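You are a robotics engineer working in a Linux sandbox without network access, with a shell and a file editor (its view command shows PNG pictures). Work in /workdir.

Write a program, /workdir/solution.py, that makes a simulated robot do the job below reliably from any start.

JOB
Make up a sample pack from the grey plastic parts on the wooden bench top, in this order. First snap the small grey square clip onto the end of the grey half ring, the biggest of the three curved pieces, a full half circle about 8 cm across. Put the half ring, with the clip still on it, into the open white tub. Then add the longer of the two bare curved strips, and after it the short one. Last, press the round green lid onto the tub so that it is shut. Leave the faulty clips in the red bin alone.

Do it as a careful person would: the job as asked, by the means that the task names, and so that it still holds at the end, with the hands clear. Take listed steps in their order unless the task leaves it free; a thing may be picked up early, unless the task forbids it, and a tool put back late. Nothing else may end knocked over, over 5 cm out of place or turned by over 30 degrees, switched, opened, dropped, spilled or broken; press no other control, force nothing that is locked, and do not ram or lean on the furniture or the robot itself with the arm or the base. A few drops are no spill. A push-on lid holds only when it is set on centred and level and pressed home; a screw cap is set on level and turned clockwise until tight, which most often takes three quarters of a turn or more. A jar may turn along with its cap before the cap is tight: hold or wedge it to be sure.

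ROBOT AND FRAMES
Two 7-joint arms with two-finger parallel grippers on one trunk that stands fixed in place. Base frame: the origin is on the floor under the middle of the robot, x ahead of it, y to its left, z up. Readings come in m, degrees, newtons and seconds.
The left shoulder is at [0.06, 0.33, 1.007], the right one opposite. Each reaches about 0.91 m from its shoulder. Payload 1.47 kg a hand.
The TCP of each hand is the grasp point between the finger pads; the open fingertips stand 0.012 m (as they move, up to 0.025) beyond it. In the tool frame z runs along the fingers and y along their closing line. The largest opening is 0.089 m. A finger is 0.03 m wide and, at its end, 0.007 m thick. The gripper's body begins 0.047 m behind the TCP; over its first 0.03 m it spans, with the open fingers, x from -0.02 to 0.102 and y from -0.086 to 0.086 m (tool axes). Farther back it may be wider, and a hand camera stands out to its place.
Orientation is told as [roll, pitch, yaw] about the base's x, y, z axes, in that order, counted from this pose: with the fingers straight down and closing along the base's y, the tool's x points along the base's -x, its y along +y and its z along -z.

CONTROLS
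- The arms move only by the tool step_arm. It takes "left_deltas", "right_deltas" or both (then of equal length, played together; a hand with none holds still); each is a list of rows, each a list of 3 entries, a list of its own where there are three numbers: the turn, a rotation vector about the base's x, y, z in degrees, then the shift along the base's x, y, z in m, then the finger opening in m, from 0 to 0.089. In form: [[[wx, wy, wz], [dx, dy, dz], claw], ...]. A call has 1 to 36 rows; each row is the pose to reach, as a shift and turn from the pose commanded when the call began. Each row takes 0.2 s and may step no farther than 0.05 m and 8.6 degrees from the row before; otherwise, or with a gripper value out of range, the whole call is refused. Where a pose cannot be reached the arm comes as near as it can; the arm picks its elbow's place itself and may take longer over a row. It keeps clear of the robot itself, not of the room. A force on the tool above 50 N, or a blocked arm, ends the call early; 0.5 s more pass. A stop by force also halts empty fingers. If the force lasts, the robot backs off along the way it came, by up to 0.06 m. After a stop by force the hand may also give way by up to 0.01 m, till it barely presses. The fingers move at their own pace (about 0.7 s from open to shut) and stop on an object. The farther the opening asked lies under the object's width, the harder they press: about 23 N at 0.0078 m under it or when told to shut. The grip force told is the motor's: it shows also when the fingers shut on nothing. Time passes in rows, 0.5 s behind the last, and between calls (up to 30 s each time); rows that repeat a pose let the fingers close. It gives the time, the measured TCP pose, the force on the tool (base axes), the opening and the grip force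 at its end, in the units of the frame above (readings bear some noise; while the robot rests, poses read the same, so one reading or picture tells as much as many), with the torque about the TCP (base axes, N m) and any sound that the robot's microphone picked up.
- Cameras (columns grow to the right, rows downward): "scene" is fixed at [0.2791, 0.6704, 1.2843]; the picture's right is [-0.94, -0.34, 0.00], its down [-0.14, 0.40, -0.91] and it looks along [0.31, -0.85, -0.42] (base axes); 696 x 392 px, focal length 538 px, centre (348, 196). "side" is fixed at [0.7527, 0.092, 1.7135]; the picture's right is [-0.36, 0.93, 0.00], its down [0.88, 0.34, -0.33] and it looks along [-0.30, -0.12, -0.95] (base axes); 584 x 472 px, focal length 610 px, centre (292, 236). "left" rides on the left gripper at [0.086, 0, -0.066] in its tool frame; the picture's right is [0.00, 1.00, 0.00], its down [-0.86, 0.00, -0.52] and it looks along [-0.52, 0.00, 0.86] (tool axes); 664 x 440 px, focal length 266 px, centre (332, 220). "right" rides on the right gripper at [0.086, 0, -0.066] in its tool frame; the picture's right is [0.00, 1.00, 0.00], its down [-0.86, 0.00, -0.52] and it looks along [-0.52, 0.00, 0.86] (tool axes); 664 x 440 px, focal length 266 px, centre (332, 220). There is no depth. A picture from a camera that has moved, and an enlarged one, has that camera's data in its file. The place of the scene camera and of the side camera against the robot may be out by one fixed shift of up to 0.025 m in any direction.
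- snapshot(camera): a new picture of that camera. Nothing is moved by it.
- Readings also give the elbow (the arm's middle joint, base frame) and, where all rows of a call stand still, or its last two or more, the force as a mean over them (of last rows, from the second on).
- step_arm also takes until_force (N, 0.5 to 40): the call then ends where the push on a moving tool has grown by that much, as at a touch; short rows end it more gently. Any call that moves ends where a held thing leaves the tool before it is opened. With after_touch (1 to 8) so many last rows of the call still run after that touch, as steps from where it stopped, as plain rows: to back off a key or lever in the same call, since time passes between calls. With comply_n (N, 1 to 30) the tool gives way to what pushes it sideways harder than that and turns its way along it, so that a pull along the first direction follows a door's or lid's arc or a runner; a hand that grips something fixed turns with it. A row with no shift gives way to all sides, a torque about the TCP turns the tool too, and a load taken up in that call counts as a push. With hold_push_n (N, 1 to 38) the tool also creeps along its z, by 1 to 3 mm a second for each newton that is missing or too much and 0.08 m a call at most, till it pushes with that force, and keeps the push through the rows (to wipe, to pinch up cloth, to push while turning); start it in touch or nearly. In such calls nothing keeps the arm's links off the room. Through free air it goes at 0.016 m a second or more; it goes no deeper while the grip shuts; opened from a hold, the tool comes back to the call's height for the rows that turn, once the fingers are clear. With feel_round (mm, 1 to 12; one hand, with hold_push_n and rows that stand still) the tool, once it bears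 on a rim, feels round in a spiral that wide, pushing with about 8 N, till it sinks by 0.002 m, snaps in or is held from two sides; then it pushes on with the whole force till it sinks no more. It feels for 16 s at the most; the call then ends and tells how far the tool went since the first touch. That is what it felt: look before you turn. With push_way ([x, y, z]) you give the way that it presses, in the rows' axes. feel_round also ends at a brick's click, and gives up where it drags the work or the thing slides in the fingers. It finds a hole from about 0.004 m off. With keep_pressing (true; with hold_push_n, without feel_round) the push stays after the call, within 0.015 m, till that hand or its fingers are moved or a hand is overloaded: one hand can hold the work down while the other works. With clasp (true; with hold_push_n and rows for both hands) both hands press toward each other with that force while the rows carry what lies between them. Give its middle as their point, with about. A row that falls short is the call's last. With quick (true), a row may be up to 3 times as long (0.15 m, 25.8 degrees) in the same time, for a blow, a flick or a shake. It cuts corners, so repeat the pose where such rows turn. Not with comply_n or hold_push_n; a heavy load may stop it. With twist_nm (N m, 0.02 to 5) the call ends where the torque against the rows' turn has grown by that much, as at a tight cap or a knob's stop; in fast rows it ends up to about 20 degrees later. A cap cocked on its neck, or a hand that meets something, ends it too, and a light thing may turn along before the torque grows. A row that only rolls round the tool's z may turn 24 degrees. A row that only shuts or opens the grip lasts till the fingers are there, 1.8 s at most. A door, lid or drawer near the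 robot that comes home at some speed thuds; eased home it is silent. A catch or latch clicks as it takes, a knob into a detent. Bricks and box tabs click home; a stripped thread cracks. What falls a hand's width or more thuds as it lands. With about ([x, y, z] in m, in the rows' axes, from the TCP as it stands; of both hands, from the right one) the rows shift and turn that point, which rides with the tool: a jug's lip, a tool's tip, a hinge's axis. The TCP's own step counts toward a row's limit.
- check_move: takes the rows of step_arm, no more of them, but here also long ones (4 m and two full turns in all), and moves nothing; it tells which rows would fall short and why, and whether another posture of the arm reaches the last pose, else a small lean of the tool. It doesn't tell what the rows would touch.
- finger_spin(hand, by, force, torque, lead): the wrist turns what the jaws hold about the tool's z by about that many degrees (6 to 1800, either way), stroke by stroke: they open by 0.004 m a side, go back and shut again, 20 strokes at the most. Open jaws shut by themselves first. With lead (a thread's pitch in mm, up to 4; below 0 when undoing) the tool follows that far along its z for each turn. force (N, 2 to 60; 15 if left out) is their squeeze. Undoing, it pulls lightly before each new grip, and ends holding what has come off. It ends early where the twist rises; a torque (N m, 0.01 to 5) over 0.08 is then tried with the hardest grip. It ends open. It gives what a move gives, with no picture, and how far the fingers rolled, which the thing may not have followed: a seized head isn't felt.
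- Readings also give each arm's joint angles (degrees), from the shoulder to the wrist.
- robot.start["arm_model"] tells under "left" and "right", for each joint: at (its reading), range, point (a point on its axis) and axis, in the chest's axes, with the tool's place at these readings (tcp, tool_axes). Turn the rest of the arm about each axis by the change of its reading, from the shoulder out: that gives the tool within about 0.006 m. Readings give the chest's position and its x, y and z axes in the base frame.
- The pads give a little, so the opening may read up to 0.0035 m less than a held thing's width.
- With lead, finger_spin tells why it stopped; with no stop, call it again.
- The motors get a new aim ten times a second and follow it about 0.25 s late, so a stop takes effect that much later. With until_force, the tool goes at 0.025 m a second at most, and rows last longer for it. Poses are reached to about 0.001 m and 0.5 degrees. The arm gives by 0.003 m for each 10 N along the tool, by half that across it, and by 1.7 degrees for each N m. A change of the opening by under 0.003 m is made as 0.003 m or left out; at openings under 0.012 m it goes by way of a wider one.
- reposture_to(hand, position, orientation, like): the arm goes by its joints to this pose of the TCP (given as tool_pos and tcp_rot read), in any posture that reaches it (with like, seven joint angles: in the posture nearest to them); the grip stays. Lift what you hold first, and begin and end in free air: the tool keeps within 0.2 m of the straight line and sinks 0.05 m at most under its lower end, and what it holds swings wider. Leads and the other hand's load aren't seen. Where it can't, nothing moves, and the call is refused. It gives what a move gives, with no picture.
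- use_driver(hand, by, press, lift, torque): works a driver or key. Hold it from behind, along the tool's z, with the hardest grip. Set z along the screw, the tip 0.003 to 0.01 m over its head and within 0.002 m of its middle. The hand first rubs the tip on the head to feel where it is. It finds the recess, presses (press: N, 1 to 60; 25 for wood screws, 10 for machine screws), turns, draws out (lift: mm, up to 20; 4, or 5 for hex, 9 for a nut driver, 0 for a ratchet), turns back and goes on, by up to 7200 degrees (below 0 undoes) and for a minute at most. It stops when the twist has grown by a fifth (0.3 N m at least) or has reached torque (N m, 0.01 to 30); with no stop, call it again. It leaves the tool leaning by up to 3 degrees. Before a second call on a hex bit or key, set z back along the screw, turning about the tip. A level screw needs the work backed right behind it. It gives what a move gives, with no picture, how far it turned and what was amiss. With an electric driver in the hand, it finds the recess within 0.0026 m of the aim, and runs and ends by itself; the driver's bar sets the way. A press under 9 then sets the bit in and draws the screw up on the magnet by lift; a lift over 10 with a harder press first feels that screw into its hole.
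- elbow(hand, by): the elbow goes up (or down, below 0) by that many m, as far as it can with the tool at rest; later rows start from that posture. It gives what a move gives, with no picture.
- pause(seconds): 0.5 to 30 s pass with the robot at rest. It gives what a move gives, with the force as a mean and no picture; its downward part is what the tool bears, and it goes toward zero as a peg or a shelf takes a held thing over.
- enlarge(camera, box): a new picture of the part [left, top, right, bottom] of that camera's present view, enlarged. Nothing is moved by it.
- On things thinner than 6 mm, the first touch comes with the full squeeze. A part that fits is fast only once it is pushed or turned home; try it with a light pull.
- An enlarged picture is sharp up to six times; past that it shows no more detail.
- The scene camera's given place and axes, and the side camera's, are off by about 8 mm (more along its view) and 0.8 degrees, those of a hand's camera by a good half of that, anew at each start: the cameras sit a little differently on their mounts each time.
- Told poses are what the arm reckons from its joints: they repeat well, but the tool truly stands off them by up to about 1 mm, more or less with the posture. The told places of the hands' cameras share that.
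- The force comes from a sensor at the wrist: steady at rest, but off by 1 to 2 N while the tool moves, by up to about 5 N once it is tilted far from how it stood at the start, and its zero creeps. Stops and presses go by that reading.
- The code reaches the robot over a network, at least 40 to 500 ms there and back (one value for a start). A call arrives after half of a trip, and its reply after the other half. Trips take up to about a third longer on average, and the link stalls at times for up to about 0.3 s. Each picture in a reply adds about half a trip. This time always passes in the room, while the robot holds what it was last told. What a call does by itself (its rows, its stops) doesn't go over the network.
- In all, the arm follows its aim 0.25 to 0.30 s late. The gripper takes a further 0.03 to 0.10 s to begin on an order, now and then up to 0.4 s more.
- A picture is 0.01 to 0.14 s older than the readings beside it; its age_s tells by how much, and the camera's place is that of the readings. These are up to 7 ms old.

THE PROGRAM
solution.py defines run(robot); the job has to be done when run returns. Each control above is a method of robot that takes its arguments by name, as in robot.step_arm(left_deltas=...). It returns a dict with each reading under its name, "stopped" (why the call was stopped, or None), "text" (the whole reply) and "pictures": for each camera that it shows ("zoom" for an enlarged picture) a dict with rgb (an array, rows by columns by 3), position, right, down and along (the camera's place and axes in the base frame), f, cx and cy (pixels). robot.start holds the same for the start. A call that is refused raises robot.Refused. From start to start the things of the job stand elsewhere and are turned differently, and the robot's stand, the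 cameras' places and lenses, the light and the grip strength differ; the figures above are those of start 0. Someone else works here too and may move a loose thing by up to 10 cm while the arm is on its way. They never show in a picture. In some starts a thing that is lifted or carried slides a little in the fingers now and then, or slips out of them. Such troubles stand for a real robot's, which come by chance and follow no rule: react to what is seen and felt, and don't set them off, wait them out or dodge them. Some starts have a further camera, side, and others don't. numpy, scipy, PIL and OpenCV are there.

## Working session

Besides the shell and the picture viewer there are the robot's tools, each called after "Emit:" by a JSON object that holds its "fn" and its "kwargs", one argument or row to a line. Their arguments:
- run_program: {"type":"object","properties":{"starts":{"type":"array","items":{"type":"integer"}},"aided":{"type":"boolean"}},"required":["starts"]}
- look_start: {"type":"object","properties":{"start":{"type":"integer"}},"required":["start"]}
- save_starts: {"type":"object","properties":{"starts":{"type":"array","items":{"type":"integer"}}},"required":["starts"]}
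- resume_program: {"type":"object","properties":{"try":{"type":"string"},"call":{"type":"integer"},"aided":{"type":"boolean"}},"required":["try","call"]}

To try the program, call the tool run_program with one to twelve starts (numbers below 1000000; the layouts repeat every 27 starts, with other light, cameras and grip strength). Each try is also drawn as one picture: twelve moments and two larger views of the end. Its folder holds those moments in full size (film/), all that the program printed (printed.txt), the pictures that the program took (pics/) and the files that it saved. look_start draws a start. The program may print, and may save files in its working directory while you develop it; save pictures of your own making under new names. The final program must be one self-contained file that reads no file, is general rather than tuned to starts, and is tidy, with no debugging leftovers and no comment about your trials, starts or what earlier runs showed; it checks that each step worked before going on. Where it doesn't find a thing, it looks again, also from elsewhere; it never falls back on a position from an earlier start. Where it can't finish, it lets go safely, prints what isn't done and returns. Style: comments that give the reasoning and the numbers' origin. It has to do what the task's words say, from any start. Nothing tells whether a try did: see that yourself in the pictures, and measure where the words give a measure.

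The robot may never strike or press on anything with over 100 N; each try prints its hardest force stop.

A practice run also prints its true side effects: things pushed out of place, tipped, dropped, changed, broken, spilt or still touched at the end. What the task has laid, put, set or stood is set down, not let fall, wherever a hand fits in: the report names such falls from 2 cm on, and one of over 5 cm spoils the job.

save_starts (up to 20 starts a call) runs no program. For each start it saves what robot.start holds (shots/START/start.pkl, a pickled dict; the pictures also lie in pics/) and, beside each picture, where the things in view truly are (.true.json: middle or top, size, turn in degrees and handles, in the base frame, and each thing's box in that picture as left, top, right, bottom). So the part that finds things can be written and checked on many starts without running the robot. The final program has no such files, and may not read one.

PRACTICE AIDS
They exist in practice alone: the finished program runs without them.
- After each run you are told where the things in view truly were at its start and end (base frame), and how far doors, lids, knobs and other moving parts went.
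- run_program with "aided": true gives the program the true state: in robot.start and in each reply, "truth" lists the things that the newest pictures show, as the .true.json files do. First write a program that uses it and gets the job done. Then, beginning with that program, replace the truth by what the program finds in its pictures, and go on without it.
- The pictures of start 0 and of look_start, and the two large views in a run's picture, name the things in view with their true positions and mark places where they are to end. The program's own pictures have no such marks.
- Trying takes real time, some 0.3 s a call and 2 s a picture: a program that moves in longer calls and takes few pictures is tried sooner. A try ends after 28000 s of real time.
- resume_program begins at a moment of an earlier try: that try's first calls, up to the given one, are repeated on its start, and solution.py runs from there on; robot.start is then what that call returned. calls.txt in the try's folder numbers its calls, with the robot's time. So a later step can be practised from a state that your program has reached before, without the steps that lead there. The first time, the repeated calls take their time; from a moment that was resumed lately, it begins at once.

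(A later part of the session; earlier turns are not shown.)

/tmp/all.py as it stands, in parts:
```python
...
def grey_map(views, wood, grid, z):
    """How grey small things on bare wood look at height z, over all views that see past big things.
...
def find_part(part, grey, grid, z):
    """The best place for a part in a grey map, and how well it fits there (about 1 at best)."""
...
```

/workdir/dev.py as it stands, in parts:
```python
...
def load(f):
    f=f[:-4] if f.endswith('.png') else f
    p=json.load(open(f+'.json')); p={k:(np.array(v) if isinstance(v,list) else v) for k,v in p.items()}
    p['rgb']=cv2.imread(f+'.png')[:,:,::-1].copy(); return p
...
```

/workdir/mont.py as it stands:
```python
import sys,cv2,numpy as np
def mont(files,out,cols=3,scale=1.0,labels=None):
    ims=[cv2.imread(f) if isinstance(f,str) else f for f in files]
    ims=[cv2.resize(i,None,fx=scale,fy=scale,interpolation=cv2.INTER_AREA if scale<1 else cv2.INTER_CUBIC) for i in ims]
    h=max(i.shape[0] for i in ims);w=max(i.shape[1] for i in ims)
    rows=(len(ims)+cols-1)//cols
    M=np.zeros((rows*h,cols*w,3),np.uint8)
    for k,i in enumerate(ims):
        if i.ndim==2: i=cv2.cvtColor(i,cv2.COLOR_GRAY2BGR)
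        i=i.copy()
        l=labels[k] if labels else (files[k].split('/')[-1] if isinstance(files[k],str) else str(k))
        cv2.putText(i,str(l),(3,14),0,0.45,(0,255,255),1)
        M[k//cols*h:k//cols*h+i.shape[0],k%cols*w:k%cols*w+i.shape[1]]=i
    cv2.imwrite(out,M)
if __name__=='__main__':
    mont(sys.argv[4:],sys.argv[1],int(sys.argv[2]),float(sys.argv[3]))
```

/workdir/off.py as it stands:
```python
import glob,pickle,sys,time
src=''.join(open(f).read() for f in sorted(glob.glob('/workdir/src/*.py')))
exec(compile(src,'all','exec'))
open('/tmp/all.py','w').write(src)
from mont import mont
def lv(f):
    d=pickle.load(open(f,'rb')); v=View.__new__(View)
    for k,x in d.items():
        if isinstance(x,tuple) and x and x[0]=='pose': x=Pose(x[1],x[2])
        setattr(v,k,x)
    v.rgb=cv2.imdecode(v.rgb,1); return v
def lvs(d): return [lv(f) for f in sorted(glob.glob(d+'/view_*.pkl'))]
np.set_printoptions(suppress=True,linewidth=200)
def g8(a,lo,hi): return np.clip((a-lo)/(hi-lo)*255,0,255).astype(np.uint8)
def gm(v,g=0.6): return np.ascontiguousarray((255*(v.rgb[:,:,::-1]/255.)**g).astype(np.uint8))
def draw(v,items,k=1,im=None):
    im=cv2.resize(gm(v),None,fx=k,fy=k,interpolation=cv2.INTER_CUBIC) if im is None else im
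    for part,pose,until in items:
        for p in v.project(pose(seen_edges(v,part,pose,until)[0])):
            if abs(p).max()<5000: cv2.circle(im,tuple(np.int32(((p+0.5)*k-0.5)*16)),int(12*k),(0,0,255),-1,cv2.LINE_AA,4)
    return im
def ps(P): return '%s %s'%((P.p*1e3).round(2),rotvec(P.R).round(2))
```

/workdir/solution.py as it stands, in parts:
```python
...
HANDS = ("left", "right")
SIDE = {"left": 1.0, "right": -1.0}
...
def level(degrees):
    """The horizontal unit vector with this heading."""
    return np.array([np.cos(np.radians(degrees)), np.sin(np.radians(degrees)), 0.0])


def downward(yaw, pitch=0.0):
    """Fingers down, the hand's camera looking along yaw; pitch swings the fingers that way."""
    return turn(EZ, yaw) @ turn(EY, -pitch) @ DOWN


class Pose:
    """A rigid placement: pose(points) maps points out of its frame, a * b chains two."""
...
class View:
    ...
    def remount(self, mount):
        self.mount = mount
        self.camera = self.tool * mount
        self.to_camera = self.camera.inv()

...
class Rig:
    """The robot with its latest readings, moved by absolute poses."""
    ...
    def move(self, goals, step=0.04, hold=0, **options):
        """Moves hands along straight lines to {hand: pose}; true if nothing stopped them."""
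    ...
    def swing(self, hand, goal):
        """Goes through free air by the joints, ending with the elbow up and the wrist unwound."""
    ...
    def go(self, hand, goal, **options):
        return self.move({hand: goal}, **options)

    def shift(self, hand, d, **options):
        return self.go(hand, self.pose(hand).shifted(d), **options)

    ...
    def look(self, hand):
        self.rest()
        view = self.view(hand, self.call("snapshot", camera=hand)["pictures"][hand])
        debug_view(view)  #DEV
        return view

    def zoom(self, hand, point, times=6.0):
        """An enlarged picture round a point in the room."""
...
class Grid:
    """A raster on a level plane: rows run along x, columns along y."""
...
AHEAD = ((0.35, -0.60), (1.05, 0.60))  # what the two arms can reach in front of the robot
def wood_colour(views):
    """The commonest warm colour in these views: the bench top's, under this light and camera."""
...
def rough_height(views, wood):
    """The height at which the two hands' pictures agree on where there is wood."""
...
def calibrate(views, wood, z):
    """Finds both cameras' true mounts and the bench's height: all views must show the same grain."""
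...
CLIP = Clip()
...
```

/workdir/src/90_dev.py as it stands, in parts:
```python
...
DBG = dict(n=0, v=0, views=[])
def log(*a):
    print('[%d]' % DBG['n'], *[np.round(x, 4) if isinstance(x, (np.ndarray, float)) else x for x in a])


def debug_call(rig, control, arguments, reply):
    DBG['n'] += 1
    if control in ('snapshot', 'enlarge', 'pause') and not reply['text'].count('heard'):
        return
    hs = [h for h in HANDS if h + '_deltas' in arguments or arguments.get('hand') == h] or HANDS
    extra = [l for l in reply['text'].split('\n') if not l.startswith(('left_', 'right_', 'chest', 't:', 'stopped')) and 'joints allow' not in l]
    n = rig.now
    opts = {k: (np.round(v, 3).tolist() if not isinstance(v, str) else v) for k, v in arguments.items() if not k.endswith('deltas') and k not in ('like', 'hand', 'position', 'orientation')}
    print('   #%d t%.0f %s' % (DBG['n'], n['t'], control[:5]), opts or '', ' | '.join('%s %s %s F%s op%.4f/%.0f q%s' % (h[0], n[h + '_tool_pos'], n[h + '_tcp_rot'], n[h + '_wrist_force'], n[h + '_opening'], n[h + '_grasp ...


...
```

View /workdir/v/a.png

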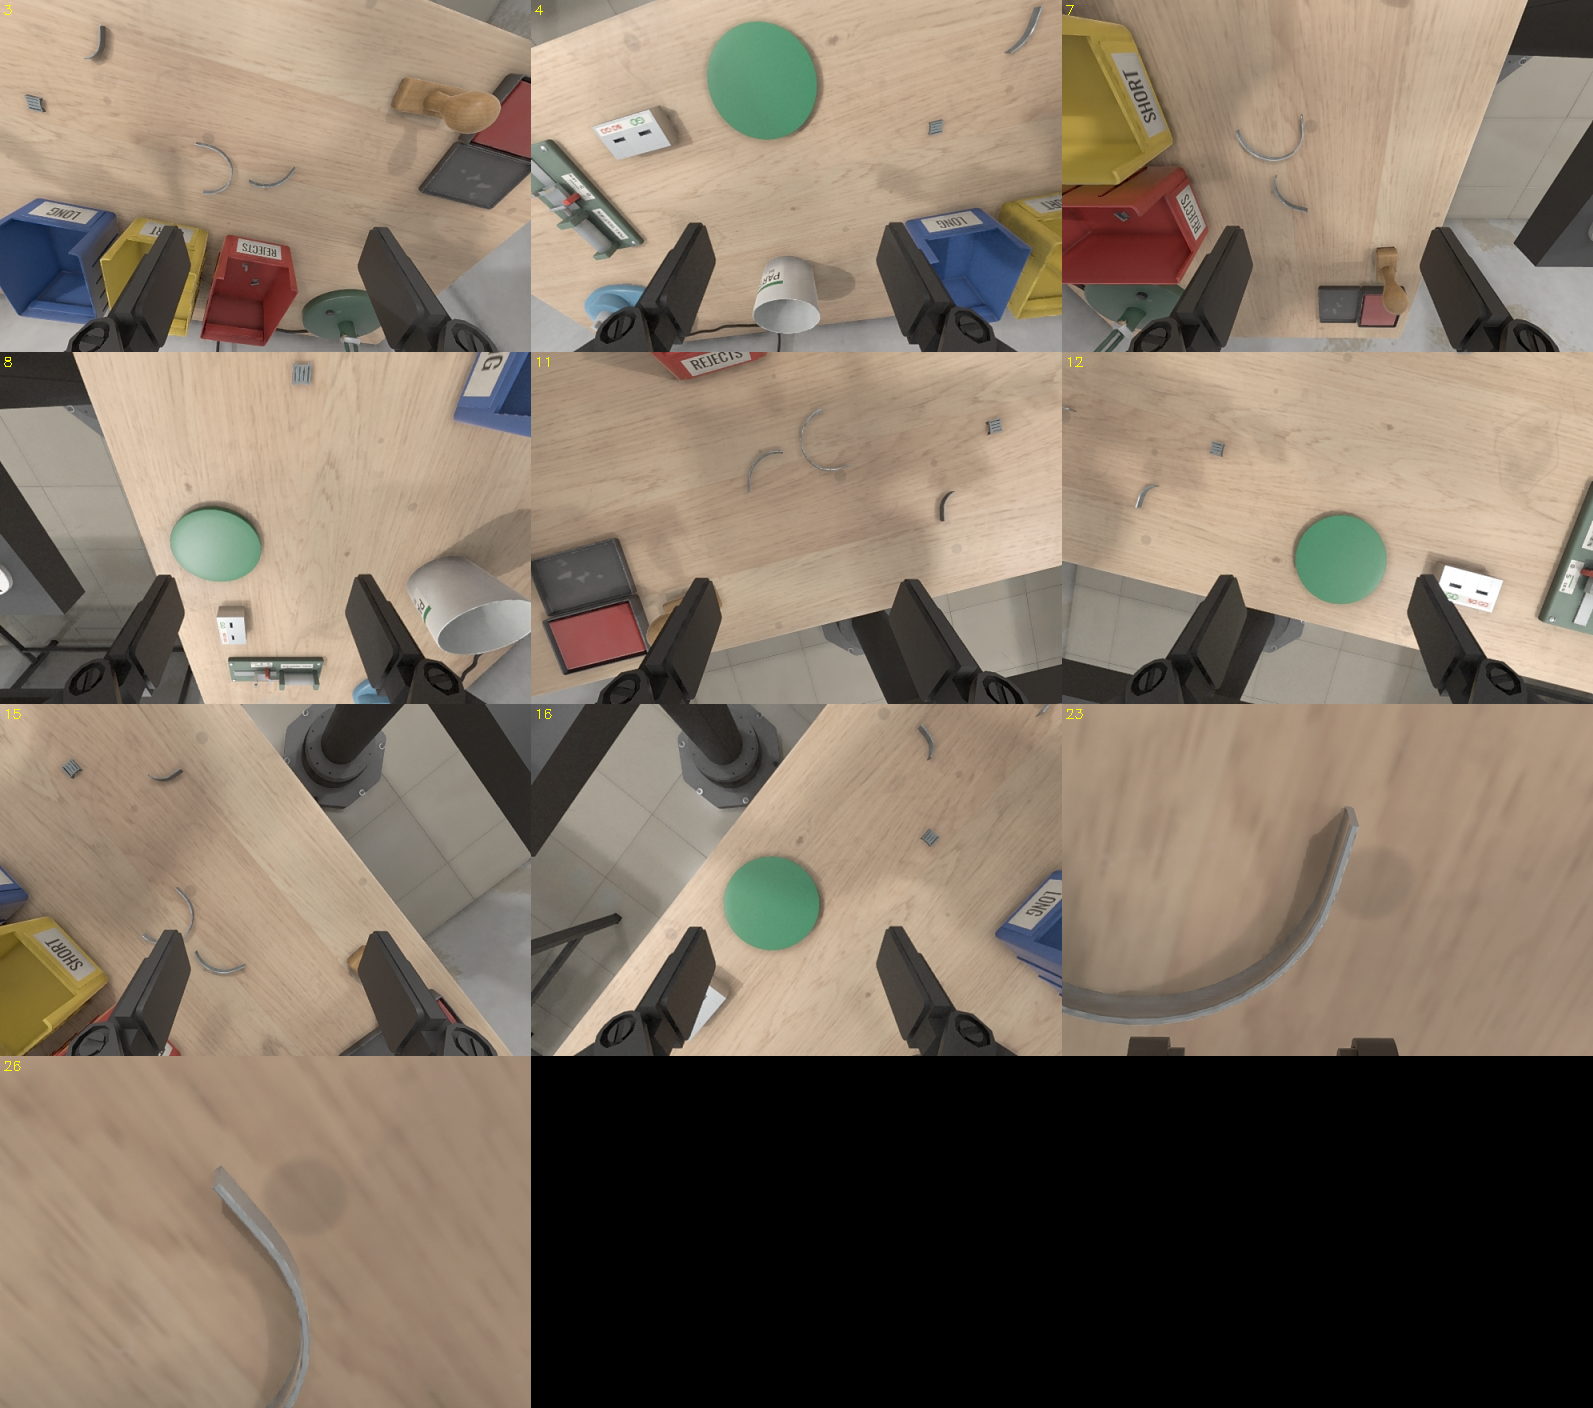

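```bash
cd /workdir && python - <<'E'
import json,glob,pickle
for s in range(27):
    T={}
    for f in glob.glob(f'shots/{s}/pics/*.true.json'):
        for t in json.load(open(f))['things']: T[t['name']]=t
    d=pickle.load(open(f'shots/{s}/start.pkl','rb'))
    g=lambda n: T[n]['centre'][:2] if n in T else None
    print(s, len(d['pictures']), d['left_tool_pos'], d['right_tool_pos'], 'tub',g('packing tub'),'ring',g('half ring'),'lid',g('tub lid'))
E
```

```text
0 4 [0.3583, 0.1581, 1.1809] [0.3585, -0.1568, 1.1067] tub [0.648, 0.041] ring [0.662, 0.145] lid [0.54, -0.22]
1 4 [0.381, 0.0923, 1.1445] [0.3405, -0.1931, 1.163] tub [0.842, -0.281] ring [0.662, 0.145] lid [0.54, -0.22]
2 4 [0.3634, 0.1462, 1.1774] [0.3541, -0.1677, 1.1069] tub [0.922, -0.203] ring [0.712, 0.145] lid [0.59, -0.22]
3 4 [0.3763, 0.1086, 1.189] [0.3481, -0.1788, 1.1264] tub [0.788, -0.302] ring [0.662, 0.195] lid [0.54, -0.17]
4 4 [0.3632, 0.1464, 1.2084] [0.3408, -0.193, 1.1084] tub [0.822, -0.248] ring [0.662, 0.195] lid [0.54, -0.17]
5 4 [0.3734, 0.1176, 1.2094] [0.3973, -0.2367, 1.1102] tub [0.74, -0.383] ring [0.662, 0.145] lid [0.54, -0.22]
6 4 [0.3563, 0.1624, 1.1833] [0.3565, -0.1628, 1.2136] tub [0.528, -0.097] ring [0.662, 0.145] lid [0.54, -0.22]
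7 4 [0.3716, 0.1221, 1.157] [0.3463, -0.1829, 1.1404] tub [0.811, -0.271] ring [0.662, 0.145] lid [0.54, -0.22]
8 4 [0.3952, 0.5494, 1.1239] [0.378, -0.2669, 1.1138] tub [0.786, -0.268] ring [0.662, 0.095] lid [0.54, -0.27]
9 4 [0.3575, 0.5983, 1.1115] [0.3645, -0.1433, 1.1318] tub [0.816, -0.158] ring [0.712, 0.195] lid [0.59, -0.17]
10 4 [0.3729, 0.1199, 1.2075] [0.3588, -0.1572, 1.1945] tub [0.602, -0.118] ring [0.712, 0.095] lid [0.59, -0.27]
11 4 [0.388, 0.5594, 1.1191] [0.3173, -0.2298, 1.1953] tub [0.824, -0.232] ring [0.712, 0.095] lid None
12 4 [0.3746, 0.1155, 1.1747] [0.3278, -0.2147, 1.142] tub [0.747, -0.277] ring [0.662, 0.145] lid [0.54, -0.22]
13 4 [0.3793, 0.1003, 1.198] [0.3587, -0.1566, 1.1078] tub [0.762, -0.218] ring [0.662, 0.195] lid [0.54, -0.17]
14 4 [0.3733, 0.1185, 1.1656] [0.3384, -0.1962, 1.1239] tub [0.905, -0.257] ring [0.662, 0.095] lid [0.54, -0.27]
15 4 [0.3989, 0.5439, 1.125] [0.3624, -0.2872, 1.1158] tub [0.746, -0.377] ring [0.662, 0.145] lid [0.54, -0.22]
16 4 [0.3816, 0.0876, 1.1699] [0.3414, -0.1909, 1.2151] tub [0.757, -0.227] ring [0.662, 0.145] lid [0.54, -0.22]
17 4 [0.3912, 0.0203, 1.1916] [0.3692, -0.2791, 1.1378] tub [0.74, -0.43] ring [0.662, 0.095] lid [0.54, -0.27]
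18 4 [0.3669, 0.1369, 1.1504] [0.3465, -0.1847, 1.1089] tub [0.684, -0.249] ring [0.662, 0.195] lid [0.54, -0.17]
19 4 [0.3751, 0.114, 1.1711] [0.3615, -0.1511, 1.1989] tub [0.784, -0.214] ring [0.662, 0.195] lid [0.54, -0.17]
20 4 [0.3621, 0.5937, 1.1132] [0.3417, -0.1913, 1.1707] tub [0.874, -0.187] ring [0.662, 0.195] lid [0.54, -0.17]
21 4 [0.3722, 0.1219, 1.1636] [0.3305, -0.2099, 1.1884] tub [0.673, -0.33] ring [0.662, 0.145] lid [0.54, -0.22]
22 4 [0.3739, 0.117, 1.208] [0.3672, -0.1367, 1.1612] tub [0.69, -0.15] ring [0.662, 0.195] lid [0.54, -0.17]
23 4 [0.3622, 0.1487, 1.1994] [0.3675, -0.1356, 1.1208] tub [0.727, -0.209] ring [0.662, 0.195] lid [0.54, -0.17]
24 4 [0.4612, 0.6539, 1.1256] [0.3583, -0.1583, 1.1421] tub [0.874, -0.26] ring [0.662, 0.195] lid [0.54, -0.17]
25 4 [0.3738, 0.1147, 1.1932] [0.3347, -0.2023, 1.2107] tub [0.693, -0.368] ring [0.662, 0.145] lid [0.54, -0.22]
26 4 [0.4655, 0.6495, 1.1206] [0.3443, -0.1858, 1.135] tub [0.743, -0.195] ring [0.712, 0.145] lid [0.59, -0.22]
```

```bash
cd /workdir && cat > e4.py <<'E'


SWEEP = ((0.60, 0.20, 0.17, 15, 0), (0.60, 0.15, 0.15, 90, 0), (0.55, 0.20, 0.16, 165, -25), (0.56, 0.20, 0.15, 50, -25))
def run(robot):
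    rig = Rig(robot); DBG['quiet']=True
    rig.move({h: Pose([0.45, 0.17 * SIDE[h], 1.13], downward(0)) for h in HANDS})
    V=[rig.look(h) for h in HANDS]
    wood={v.hand:wood_colour([v]) for v in V}
    z=rough_height(V,wood); log('rough',z)
    for (x,y,dz,yaw,pitch) in SWEEP:
        rig.move({h: Pose([x, y*SIDE[h], z+dz], downward(yaw*SIDE[h],pitch)) for h in HANDS})
        for h in HANDS: V.append(rig.look(h))
    wood={h:wood_colour([v for v in V if v.hand==h]) for h in HANDS}
    rig.mount,z=calibrate(V[2:],wood,z)
    for v in V: v.remount(rig.mount[v.hand])
    grid=Grid(*AHEAD,0.001); G=grey_map(V,wood,grid,z+0.006)
    P,s=find_part(CLIP,G,grid,z); c=P([-0.007,0,0]); log('clip',c,s)
    if s>0.8 and abs(c[1]+0.05)<0.07 and c[0]<0.7:
        rig.swing('left',Pose([0.45,0.35,z+0.2],downward(90)))
        for yaw in (-90,180,90):
            rig.swing('right',Pose(c+[0,0,0.16],downward(yaw)))
            rig.go('right',Pose(c+[0,0,0.12]+0.03*level(yaw),downward(yaw)))
            rig.zoom('right',c)
            rig.shift('right',[0,0,0.04])
E
python - <<'E'
s=open('/workdir/src/90_dev.py').read()
s=s.replace("    if control in ('snapshot'","    if DBG.get('quiet') and not reply.get('stopped') and not reply['text'].count('heard'):\n        return\n    if control in ('snapshot'")
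open('/workdir/src/90_dev.py','w').write(s)
E
cat src/*.py e4.py > solution.py
```

```text
(no output)
```

Emit:
{"fn": "run_program", "kwargs": {
  "starts": [0,2,6,9,17,24]
}}

```text
start 0: the program ran to its end; ended at 52 s after 36 calls; force stops 0; side effects: none; picture: runs/016_start0/film.png
truly, at the start (base frame, m): half ring middle [0.662, 0.145, 0.824], turned -103.0 degrees; packing tub middle [0.648, 0.041, 0.858], turned -76.0 degrees; long curved strip middle [0.647, 0.215, 0.824], turned -168.0 degrees; short curved strip middle [0.556, 0.021, 0.824], turned -154.0 degrees; tub lid middle [0.54, -0.22, 0.824], turned 180.0 degrees; gauge block middle [0.548, -0.37, 0.83], turned -90.0 degrees; grey clip middle [0.63, -0.047, 0.822], turned 180.0 degrees; rubber stamp middle [0.518, 0.34, 0.859], turned -85.0 degrees
truly, at the end (base frame, m): half ring middle [0.662, 0.145, 0.824], turned -103.0 degrees; packing tub middle [0.648, 0.041, 0.858], turned -76.0 degrees; long curved strip middle [0.647, 0.215, 0.824], turned -168.0 degrees; short curved strip middle [0.556, 0.021, 0.824], turned -154.0 degrees; grey clip middle [0.63, -0.047, 0.822], turned 180.0 degrees; rubber stamp middle [0.518, 0.34, 0.859], turned -85.0 degrees; ink pad middle [0.548, 0.46, 0.828], turned -90.0 degrees; blue sorting bin middle [0.848, -0.03, 0.857], turned -90.0 degrees; tub lid middle [0.54, -0.22, 0.824], turned 180.0 degrees; yellow sorting bin middle [0.848, 0.1, 0.857], turned -90.0 degrees; red reject bin middle [0.848, 0.23, 0.857], turned -90.0 degrees; bottom second parts cabinet drawer middle [0.963, -0.022, 1.149], slid to 0.0 (shut 0.0, open 0.125); bottom left parts cabinet drawer middle [0.963, 0.075, 1.149], slid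 to 0.0 (shut 0.0, open 0.125); bottom third parts cabinet drawer middle [0.963, -0.119, 1.149], slid to 0.0 (shut 0.0, open 0.125); gauge block middle [0.548, -0.37, 0.83], turned -90.0 degrees; third second parts cabinet drawer middle [0.963, -0.022, 1.222], slid to 0.0 (shut 0.0, open 0.125)
truly, parts that move: red peak marker slides from 0 (shut) to 25 (open) mm: 0 at the start, 0 to 0 on the way, 0 at the end; pull tester fork slides from 0 (shut) to 25 (open) mm: -0 at the start, -0 to -0 on the way, -0 at the end; bottom right parts cabinet drawer slides from 0 (shut) to 125 (open) mm: 0 at the start, 0 to 0 on the way, 0 at the end; bottom third parts cabinet drawer slides from 0 (shut) to 125 (open) mm: 0 at the start, 0 to 0 on the way, 0 at the end; bottom second parts cabinet drawer slides from 0 (shut) to 125 (open) mm: 0 at the start, 0 to 0 on the way, 0 at the end; bottom left parts cabinet drawer slides from 0 (shut) to 125 (open) mm: 0 at the start, 0 to 0 on the way, 0 at the end; third second parts cabinet drawer slides from 0 (shut) to 125 (open) mm: 0 at the start, 0 to 0 on the way, 0 at the end
[4] rough 0.84
[20] calib 669 0.2166 [  0.97  -3.69   0.73   0.6    0.24  -0.22   0.42   1.99   6.35  -0.22
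   0.32  -0.24 -20.27] 0.8197
[20] calib 1076 0.274 [  1.22  -3.82   0.62   0.58   0.2   -0.09   0.71   1.69   5.64  -0.28
   0.24  -0.05 -20.61] 0.8194
[20] clip [ 0.628  -0.049   0.8216] 0.9916

start 2: the program ran to its end; ended at 56 s after 36 calls; force stops 0; side effects: none; picture: runs/016_start2/film.png
truly, at the start (base frame, m): half ring middle [0.712, 0.145, 0.824], turned -103.0 degrees; packing tub middle [0.922, -0.203, 0.858], turned -136.0 degrees; long curved strip middle [0.697, 0.215, 0.824], turned -168.0 degrees; short curved strip middle [0.606, 0.021, 0.824], turned -154.0 degrees; tub lid middle [0.59, -0.22, 0.824], turned -180.0 degrees; gauge block middle [0.598, -0.37, 0.83], turned -90.0 degrees; rubber stamp middle [0.568, 0.34, 0.859], turned -85.0 degrees; grey clip middle [0.68, -0.047, 0.822], turned 180.0 degrees
truly, at the end (base frame, m): half ring middle [0.712, 0.145, 0.824], turned -103.0 degrees; packing tub middle [0.922, -0.203, 0.858], turned -136.0 degrees; long curved strip middle [0.697, 0.215, 0.824], turned -168.0 degrees; short curved strip middle [0.606, 0.021, 0.824], turned -154.0 degrees; grey clip middle [0.68, -0.047, 0.822], turned 180.0 degrees; rubber stamp middle [0.568, 0.34, 0.859], turned -85.0 degrees; blue sorting bin middle [0.898, -0.03, 0.857], turned -90.0 degrees; tub lid middle [0.59, -0.22, 0.824], turned -180.0 degrees; ink pad middle [0.598, 0.46, 0.828], turned -90.0 degrees; yellow sorting bin middle [0.898, 0.1, 0.857], turned -90.0 degrees; red reject bin middle [0.898, 0.23, 0.857], turned -90.0 degrees; bottom second parts cabinet drawer middle [1.013, -0.021, 1.149], slid to 0.0 (shut 0.0, open 0.125); gauge block middle [0.598, -0.37, 0.83], turned -90.0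 degrees; bottom left parts cabinet drawer middle [1.013, 0.076, 1.149], slid to 0.0 (shut 0.0, open 0.125); bottom third parts cabinet drawer middle [1.013, -0.118, 1.149], slid to 0.0 (shut 0.0, open 0.125); third second parts cabinet drawer middle [1.013, -0.021, 1.222], slid to 0.0 (shut 0.0, open 0.125)
truly, parts that move: red peak marker slides from 0 (shut) to 25 (open) mm: 0 at the start, 0 to 0 on the way, 0 at the end; pull tester fork slides from 0 (shut) to 25 (open) mm: -0 at the start, -0 to -0 on the way, -0 at the end; bottom right parts cabinet drawer slides from 0 (shut) to 125 (open) mm: 0 at the start, 0 to 0 on the way, 0 at the end; bottom second parts cabinet drawer slides from 0 (shut) to 125 (open) mm: 0 at the start, 0 to 0 on the way, 0 at the end; bottom third parts cabinet drawer slides from 0 (shut) to 125 (open) mm: 0 at the start, 0 to 0 on the way, 0 at the end; bottom left parts cabinet drawer slides from 0 (shut) to 125 (open) mm: 0 at the start, 0 to 0 on the way, 0 at the end; third second parts cabinet drawer slides from 0 (shut) to 125 (open) mm: 0 at the start, 0 to 0 on the way, 0 at the end
[4] rough 0.837
[20] calib 1036 0.2142 [  4.03  -0.08   2.51  -0.18  -0.43   0.74  -3.37   1.14   7.69   0.02
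   0.2   -0.45 -15.59] 0.8214
[20] calib 1348 0.196 [  4.04  -0.11   2.61  -0.19  -0.43   0.73  -3.35   1.01   7.44  -0.02
   0.2   -0.43 -15.56] 0.8214
[20] clip [ 0.679  -0.048   0.8236] 0.9934

start 6: the program ran to its end; ended at 44 s after 36 calls; force stops 0; side effects: none; picture: runs/016_start6/film.png
truly, at the start (base frame, m): half ring middle [0.662, 0.145, 0.824], turned -103.0 degrees; packing tub middle [0.528, -0.097, 0.858], turned 92.0 degrees; long curved strip middle [0.647, 0.215, 0.824], turned -168.0 degrees; short curved strip middle [0.556, 0.021, 0.824], turned -154.0 degrees; rubber stamp middle [0.518, 0.34, 0.859], turned -85.0 degrees; tub lid middle [0.54, -0.22, 0.824], turned 180.0 degrees
truly, at the end (base frame, m): half ring middle [0.662, 0.145, 0.824], turned -103.0 degrees; packing tub middle [0.508, -0.021, 0.858], turned 92.0 degrees; long curved strip middle [0.647, 0.215, 0.824], turned -168.0 degrees; short curved strip middle [0.556, 0.021, 0.824], turned -154.0 degrees; grey clip middle [0.63, -0.047, 0.822], turned 180.0 degrees; rubber stamp middle [0.518, 0.34, 0.859], turned -85.0 degrees; ink pad middle [0.548, 0.46, 0.828], turned -90.0 degrees; blue sorting bin middle [0.848, -0.03, 0.857], turned -90.0 degrees; tub lid middle [0.54, -0.22, 0.824], turned 180.0 degrees; yellow sorting bin middle [0.848, 0.1, 0.857], turned -90.0 degrees; half-moulded clip middle [0.831, 0.221, 0.826], turned -80.0 degrees; red reject bin middle [0.848, 0.23, 0.857], turned -90.0 degrees; bottom second parts cabinet drawer middle [0.963, -0.022, 1.149], slid to 0.0 (shut 0.0, open 0.125); bottom left parts cabinet drawer middle [0.963, 0.075, 1.149], slid to 0.0 (shut 0.0, open 0.125); bottom third parts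 cabinet drawer middle [0.963, -0.119, 1.149], slid to 0.0 (shut 0.0, open 0.125); half-moulded clip middle [0.866, 0.247, 0.826], turned -150.0 degrees
truly, parts that move: red peak marker slides from 0 (shut) to 25 (open) mm: 0 at the start, 0 to 0 on the way, 0 at the end; pull tester fork slides from 0 (shut) to 25 (open) mm: -0 at the start, -0 to -0 on the way, -0 at the end; bottom third parts cabinet drawer slides from 0 (shut) to 125 (open) mm: 0 at the start, 0 to 0 on the way, 0 at the end; bottom right parts cabinet drawer slides from 0 (shut) to 125 (open) mm: 0 at the start, 0 to 0 on the way, 0 at the end; bottom second parts cabinet drawer slides from 0 (shut) to 125 (open) mm: 0 at the start, 0 to 0 on the way, 0 at the end; bottom left parts cabinet drawer slides from 0 (shut) to 125 (open) mm: 0 at the start, 0 to 0 on the way, 0 at the end
[4] rough 0.843
[20] calib 710 0.1619 [ 2.750e+00  1.510e+00 -6.520e+00  3.500e-01  5.700e-01  3.800e-01
 -3.570e+00 -2.600e+00 -8.570e+00  6.000e-02 -2.000e-02 -7.400e-01
 -2.354e+01] 0.8195
[20] calib 1258 0.248 [  2.6    1.72  -6.48   0.36   0.61   0.23  -4.16  -2.42  -6.72   0.08
   0.11  -0.92 -22.63] 0.8204
[20] clip [ 0.629  -0.047   0.8226] 0.9918

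start 9: the program ran to its end; ended at 50 s after 39 calls; force stops 0; side effects: none; picture: runs/016_start9/film.png
truly, at the start (base frame, m): half ring middle [0.712, 0.195, 0.824], turned -103.0 degrees; packing tub middle [0.816, -0.158, 0.858], turned -151.0 degrees; long curved strip middle [0.697, 0.265, 0.824], turned -168.0 degrees; short curved strip middle [0.606, 0.071, 0.824], turned -154.0 degrees; ink pad middle [0.598, 0.51, 0.828], turned -90.0 degrees; tub lid middle [0.59, -0.17, 0.824], turned 180.0 degrees; rubber stamp middle [0.568, 0.39, 0.859], turned -85.0 degrees; gauge block middle [0.598, -0.32, 0.83], turned -90.0 degrees
truly, at the end (base frame, m): half ring middle [0.712, 0.195, 0.824], turned -103.0 degrees; packing tub middle [0.816, -0.158, 0.858], turned -151.0 degrees; long curved strip middle [0.697, 0.265, 0.824], turned -168.0 degrees; short curved strip middle [0.606, 0.071, 0.824], turned -154.0 degrees; grey clip middle [0.68, 0.003, 0.822], turned 180.0 degrees; rubber stamp middle [0.568, 0.39, 0.859], turned -85.0 degrees; tub lid middle [0.59, -0.17, 0.824], turned 180.0 degrees; blue sorting bin middle [0.898, 0.02, 0.857], turned -90.0 degrees; ink pad middle [0.598, 0.51, 0.828], turned -90.0 degrees; yellow sorting bin middle [0.898, 0.15, 0.857], turned -90.0 degrees; gauge block middle [0.598, -0.32, 0.83], turned -90.0 degrees; red reject bin middle [0.898, 0.28, 0.857], turned -90.0 degrees; bottom second parts cabinet drawer middle [1.013, 0.028, 1.149], slid to 0.0 (shut 0.0, open 0.125); bottom third parts cabinet drawer middle [1.013, -0.069, 1.149], slid to 0.0 (shut 0.0, open 0.125); bottom left parts cabinet drawer middle [1.013, 0.125, 1.149], slid to 0.0 (shut 0.0, open 0.125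); half-moulded clip middle [0.916, 0.297, 0.826], turned -150.0 degrees
truly, parts that move: red peak marker slides from 0 (shut) to 25 (open) mm: 0 at the start, 0 to 0 on the way, 0 at the end; pull tester fork slides from 0 (shut) to 25 (open) mm: -0 at the start, -0 to -0 on the way, -0 at the end; bottom right parts cabinet drawer slides from 0 (shut) to 125 (open) mm: 0 at the start, 0 to 0 on the way, 0 at the end; bottom left parts cabinet drawer slides from 0 (shut) to 125 (open) mm: 0 at the start, 0 to 0 on the way, 0 at the end; bottom second parts cabinet drawer slides from 0 (shut) to 125 (open) mm: 0 at the start, 0 to 0 on the way, 0 at the end; bottom third parts cabinet drawer slides from 0 (shut) to 125 (open) mm: 0 at the start, 0 to 0 on the way, 0 at the end
[4] rough 0.819
[20] calib 1976 0.1843 [-4.910e+00 -5.900e+00  2.400e+00  2.000e-02 -3.500e-01  8.300e-01
  1.710e+00 -1.206e+01  6.740e+00  1.000e-02  2.000e-02  4.300e-01
 -4.110e+00] 0.8149
[20] calib 2151 0.175 [ -5.08  -5.56   1.38   0.05  -0.3    0.83   1.45 -11.88   6.27  -0.
   0.07   0.43  -3.39] 0.8156
[20] clip [0.679  0.002  0.8178] 0.9787
[21] refused it found no way there; nothing moved
[26] refused it found no way there; nothing moved
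[31] refused it found no way there; nothing moved

start 17: the program ran to its end; ended at 61 s after 36 calls; force stops 0; side effects: none; picture: runs/016_start17/film.png
truly, at the start (base frame, m): half ring middle [0.662, 0.095, 0.824], turned -103.0 degrees; packing tub middle [0.74, -0.43, 0.858], turned -174.0 degrees; long curved strip middle [0.647, 0.165, 0.824], turned -168.0 degrees; short curved strip middle [0.556, -0.029, 0.824], turned -154.0 degrees; tub lid middle [0.54, -0.27, 0.824], turned 180.0 degrees; gauge block middle [0.548, -0.42, 0.83], turned -90.0 degrees; grey clip middle [0.63, -0.097, 0.822], turned 180.0 degrees
truly, at the end (base frame, m): half ring middle [0.662, 0.095, 0.824], turned -103.0 degrees; packing tub middle [0.74, -0.43, 0.858], turned -174.0 degrees; long curved strip middle [0.647, 0.165, 0.824], turned -168.0 degrees; short curved strip middle [0.556, -0.029, 0.824], turned -154.0 degrees; grey clip middle [0.63, -0.097, 0.822], turned 180.0 degrees; rubber stamp middle [0.518, 0.29, 0.859], turned -85.0 degrees; ink pad middle [0.548, 0.41, 0.828], turned -90.0 degrees; blue sorting bin middle [0.848, -0.08, 0.857], turned -90.0 degrees; tub lid middle [0.54, -0.27, 0.824], turned 180.0 degrees; yellow sorting bin middle [0.848, 0.05, 0.857], turned -90.0 degrees; red reject bin middle [0.848, 0.18, 0.857], turned -90.0 degrees; bottom second parts cabinet drawer middle [0.963, -0.072, 1.149], slid to 0.0 (shut 0.0, open 0.125); bottom left parts cabinet drawer middle [0.963, 0.025, 1.149], slid to 0.0 (shut 0.0, open 0.125); bottom third parts cabinet drawer middle [0.963, -0.169, 1.149], slid to 0.0 (shut 0.0, open 0.125); gauge block middle [0.548, -0.42, 0.83], turned -90.0 degrees; third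 second parts cabinet drawer middle [0.963, -0.072, 1.222], slid to 0.0 (shut 0.0, open 0.125)
truly, parts that move: desk lamp switch slides from 0 (shut) to 2 (open) mm: -0 at the start, -0 to -0 on the way, -0 at the end; red peak marker slides from 0 (shut) to 25 (open) mm: 0 at the start, 0 to 0 on the way, 0 at the end; bottom third parts cabinet drawer slides from 0 (shut) to 125 (open) mm: 0 at the start, 0 to 0 on the way, 0 at the end; pull tester fork slides from 0 (shut) to 25 (open) mm: -0 at the start, -0 to -0 on the way, -0 at the end; bottom right parts cabinet drawer slides from 0 (shut) to 125 (open) mm: 0 at the start, 0 to 0 on the way, 0 at the end; bottom second parts cabinet drawer slides from 0 (shut) to 125 (open) mm: 0 at the start, 0 to 0 on the way, 0 at the end; bottom left parts cabinet drawer slides from 0 (shut) to 125 (open) mm: 0 at the start, 0 to 0 on the way, 0 at the end; third second parts cabinet drawer slides from 0 (shut) to 125 (open) mm: 0 at the start, 0 to 0 on the way, 0 at the end
[4] rough 0.822
[20] calib 1228 0.205 [ 3.17  4.4  -2.45  0.09 -0.02  0.12  1.96 -0.75  9.43  0.23 -0.47  0.16
 -1.89] 0.8201
[20] calib 1188 0.1788 [ 3.15  4.36 -2.54  0.08 -0.02  0.11  1.95 -0.6   9.39  0.27 -0.47  0.15
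 -1.85] 0.8201
[20] clip [ 0.629  -0.097   0.8223] 0.996

start 24: the program ran to its end; ended at 47 s after 36 calls; force stops 0; side effects: none; picture: runs/016_start24/film.png
truly, at the start (base frame, m): half ring middle [0.662, 0.195, 0.824], turned -103.0 degrees; packing tub middle [0.874, -0.26, 0.858], turned -129.0 degrees; long curved strip middle [0.647, 0.265, 0.824], turned -168.0 degrees; short curved strip middle [0.556, 0.071, 0.824], turned -154.0 degrees; ink pad middle [0.548, 0.51, 0.828], turned -90.0 degrees; tub lid middle [0.54, -0.17, 0.824], turned 180.0 degrees; rubber stamp middle [0.518, 0.39, 0.859], turned -85.0 degrees; gauge block middle [0.548, -0.32, 0.83], turned -90.0 degrees; grey clip middle [0.63, 0.003, 0.822], turned 180.0 degrees
truly, at the end (base frame, m): half ring middle [0.662, 0.195, 0.824], turned -103.0 degrees; packing tub middle [0.874, -0.26, 0.858], turned -129.0 degrees; long curved strip middle [0.647, 0.265, 0.824], turned -168.0 degrees; short curved strip middle [0.556, 0.071, 0.824], turned -154.0 degrees; grey clip middle [0.63, 0.003, 0.822], turned 180.0 degrees; rubber stamp middle [0.518, 0.39, 0.859], turned -85.0 degrees; blue sorting bin middle [0.848, 0.02, 0.857], turned -90.0 degrees; ink pad middle [0.548, 0.51, 0.828], turned -90.0 degrees; tub lid middle [0.54, -0.17, 0.824], turned 180.0 degrees; yellow sorting bin middle [0.848, 0.15, 0.857], turned -90.0 degrees; half-moulded clip middle [0.831, 0.271, 0.826], turned -80.0 degrees; red reject bin middle [0.848, 0.28, 0.857], turned -90.0 degrees; left packing bench drawer middle [0.67, 0.247, 0.682], slid to 0.0 (shut 0.0, open 0.365); bottom second parts cabinet drawer middle [0.963, 0.028, 1.149], slid to 0.0 (shut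 0.0, open 0.125); bottom left parts cabinet drawer middle [0.963, 0.125, 1.149], slid to 0.0 (shut 0.0, open 0.125); bottom third parts cabinet drawer middle [0.963, -0.069, 1.149], slid to 0.0 (shut 0.0, open 0.125)
truly, parts that move: red peak marker slides from 0 (shut) to 25 (open) mm: 0 at the start, 0 to 0 on the way, 0 at the end; pull tester fork slides from 0 (shut) to 25 (open) mm: -0 at the start, -0 to -0 on the way, -0 at the end; left packing bench drawer slides from 0 (shut) to 365 (open) mm: 0 at the start, 0 to 0 on the way, 0 at the end; bottom right parts cabinet drawer slides from 0 (shut) to 125 (open) mm: 0 at the start, 0 to 0 on the way, 0 at the end; bottom third parts cabinet drawer slides from 0 (shut) to 125 (open) mm: 0 at the start, 0 to 0 on the way, 0 at the end; third right parts cabinet drawer slides from 0 (shut) to 125 (open) mm: 0 at the start, 0 to 0 on the way, 0 at the end; bottom second parts cabinet drawer slides from 0 (shut) to 125 (open) mm: 0 at the start, 0 to 0 on the way, 0 at the end; bottom left parts cabinet drawer slides from 0 (shut) to 125 (open) mm: 0 at the start, 0 to 0 on the way, 0 at the end
[4] rough 0.831
[20] calib 1676 0.1433 [  3.57   2.69   5.72   0.34   0.03  -0.24   0.23   1.06   6.36   0.42
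   0.5   -0.21 -13.22] 0.8178
[20] calib 1802 0.1352 [  3.63   2.07   6.24   0.3   -0.02  -0.32   0.18   1.09   6.83   0.44
   0.53  -0.24 -13.4 ] 0.8176
[20] clip [0.631  0.002  0.8198] 0.9788
```

```bash
cd /workdir && python - <<'E'
from off import *
ims=[];lab=[]
for s in (0,2,17,24):
    for v in lvs('runs/016_start%d'%s)[10:]:
        im=gm(v,0.7); h,w=im.shape[:2]; ims.append(cv2.resize(im[h//2-130:h//2+130,w//2-150:w//2+150],None,fx=1.3,fy=1.3,interpolation=cv2.INTER_CUBIC)); lab.append('%d %d'%(s,v.n))
mont(ims,'v/a.png',3,1,lab)
E
```

```text
(no output)
```

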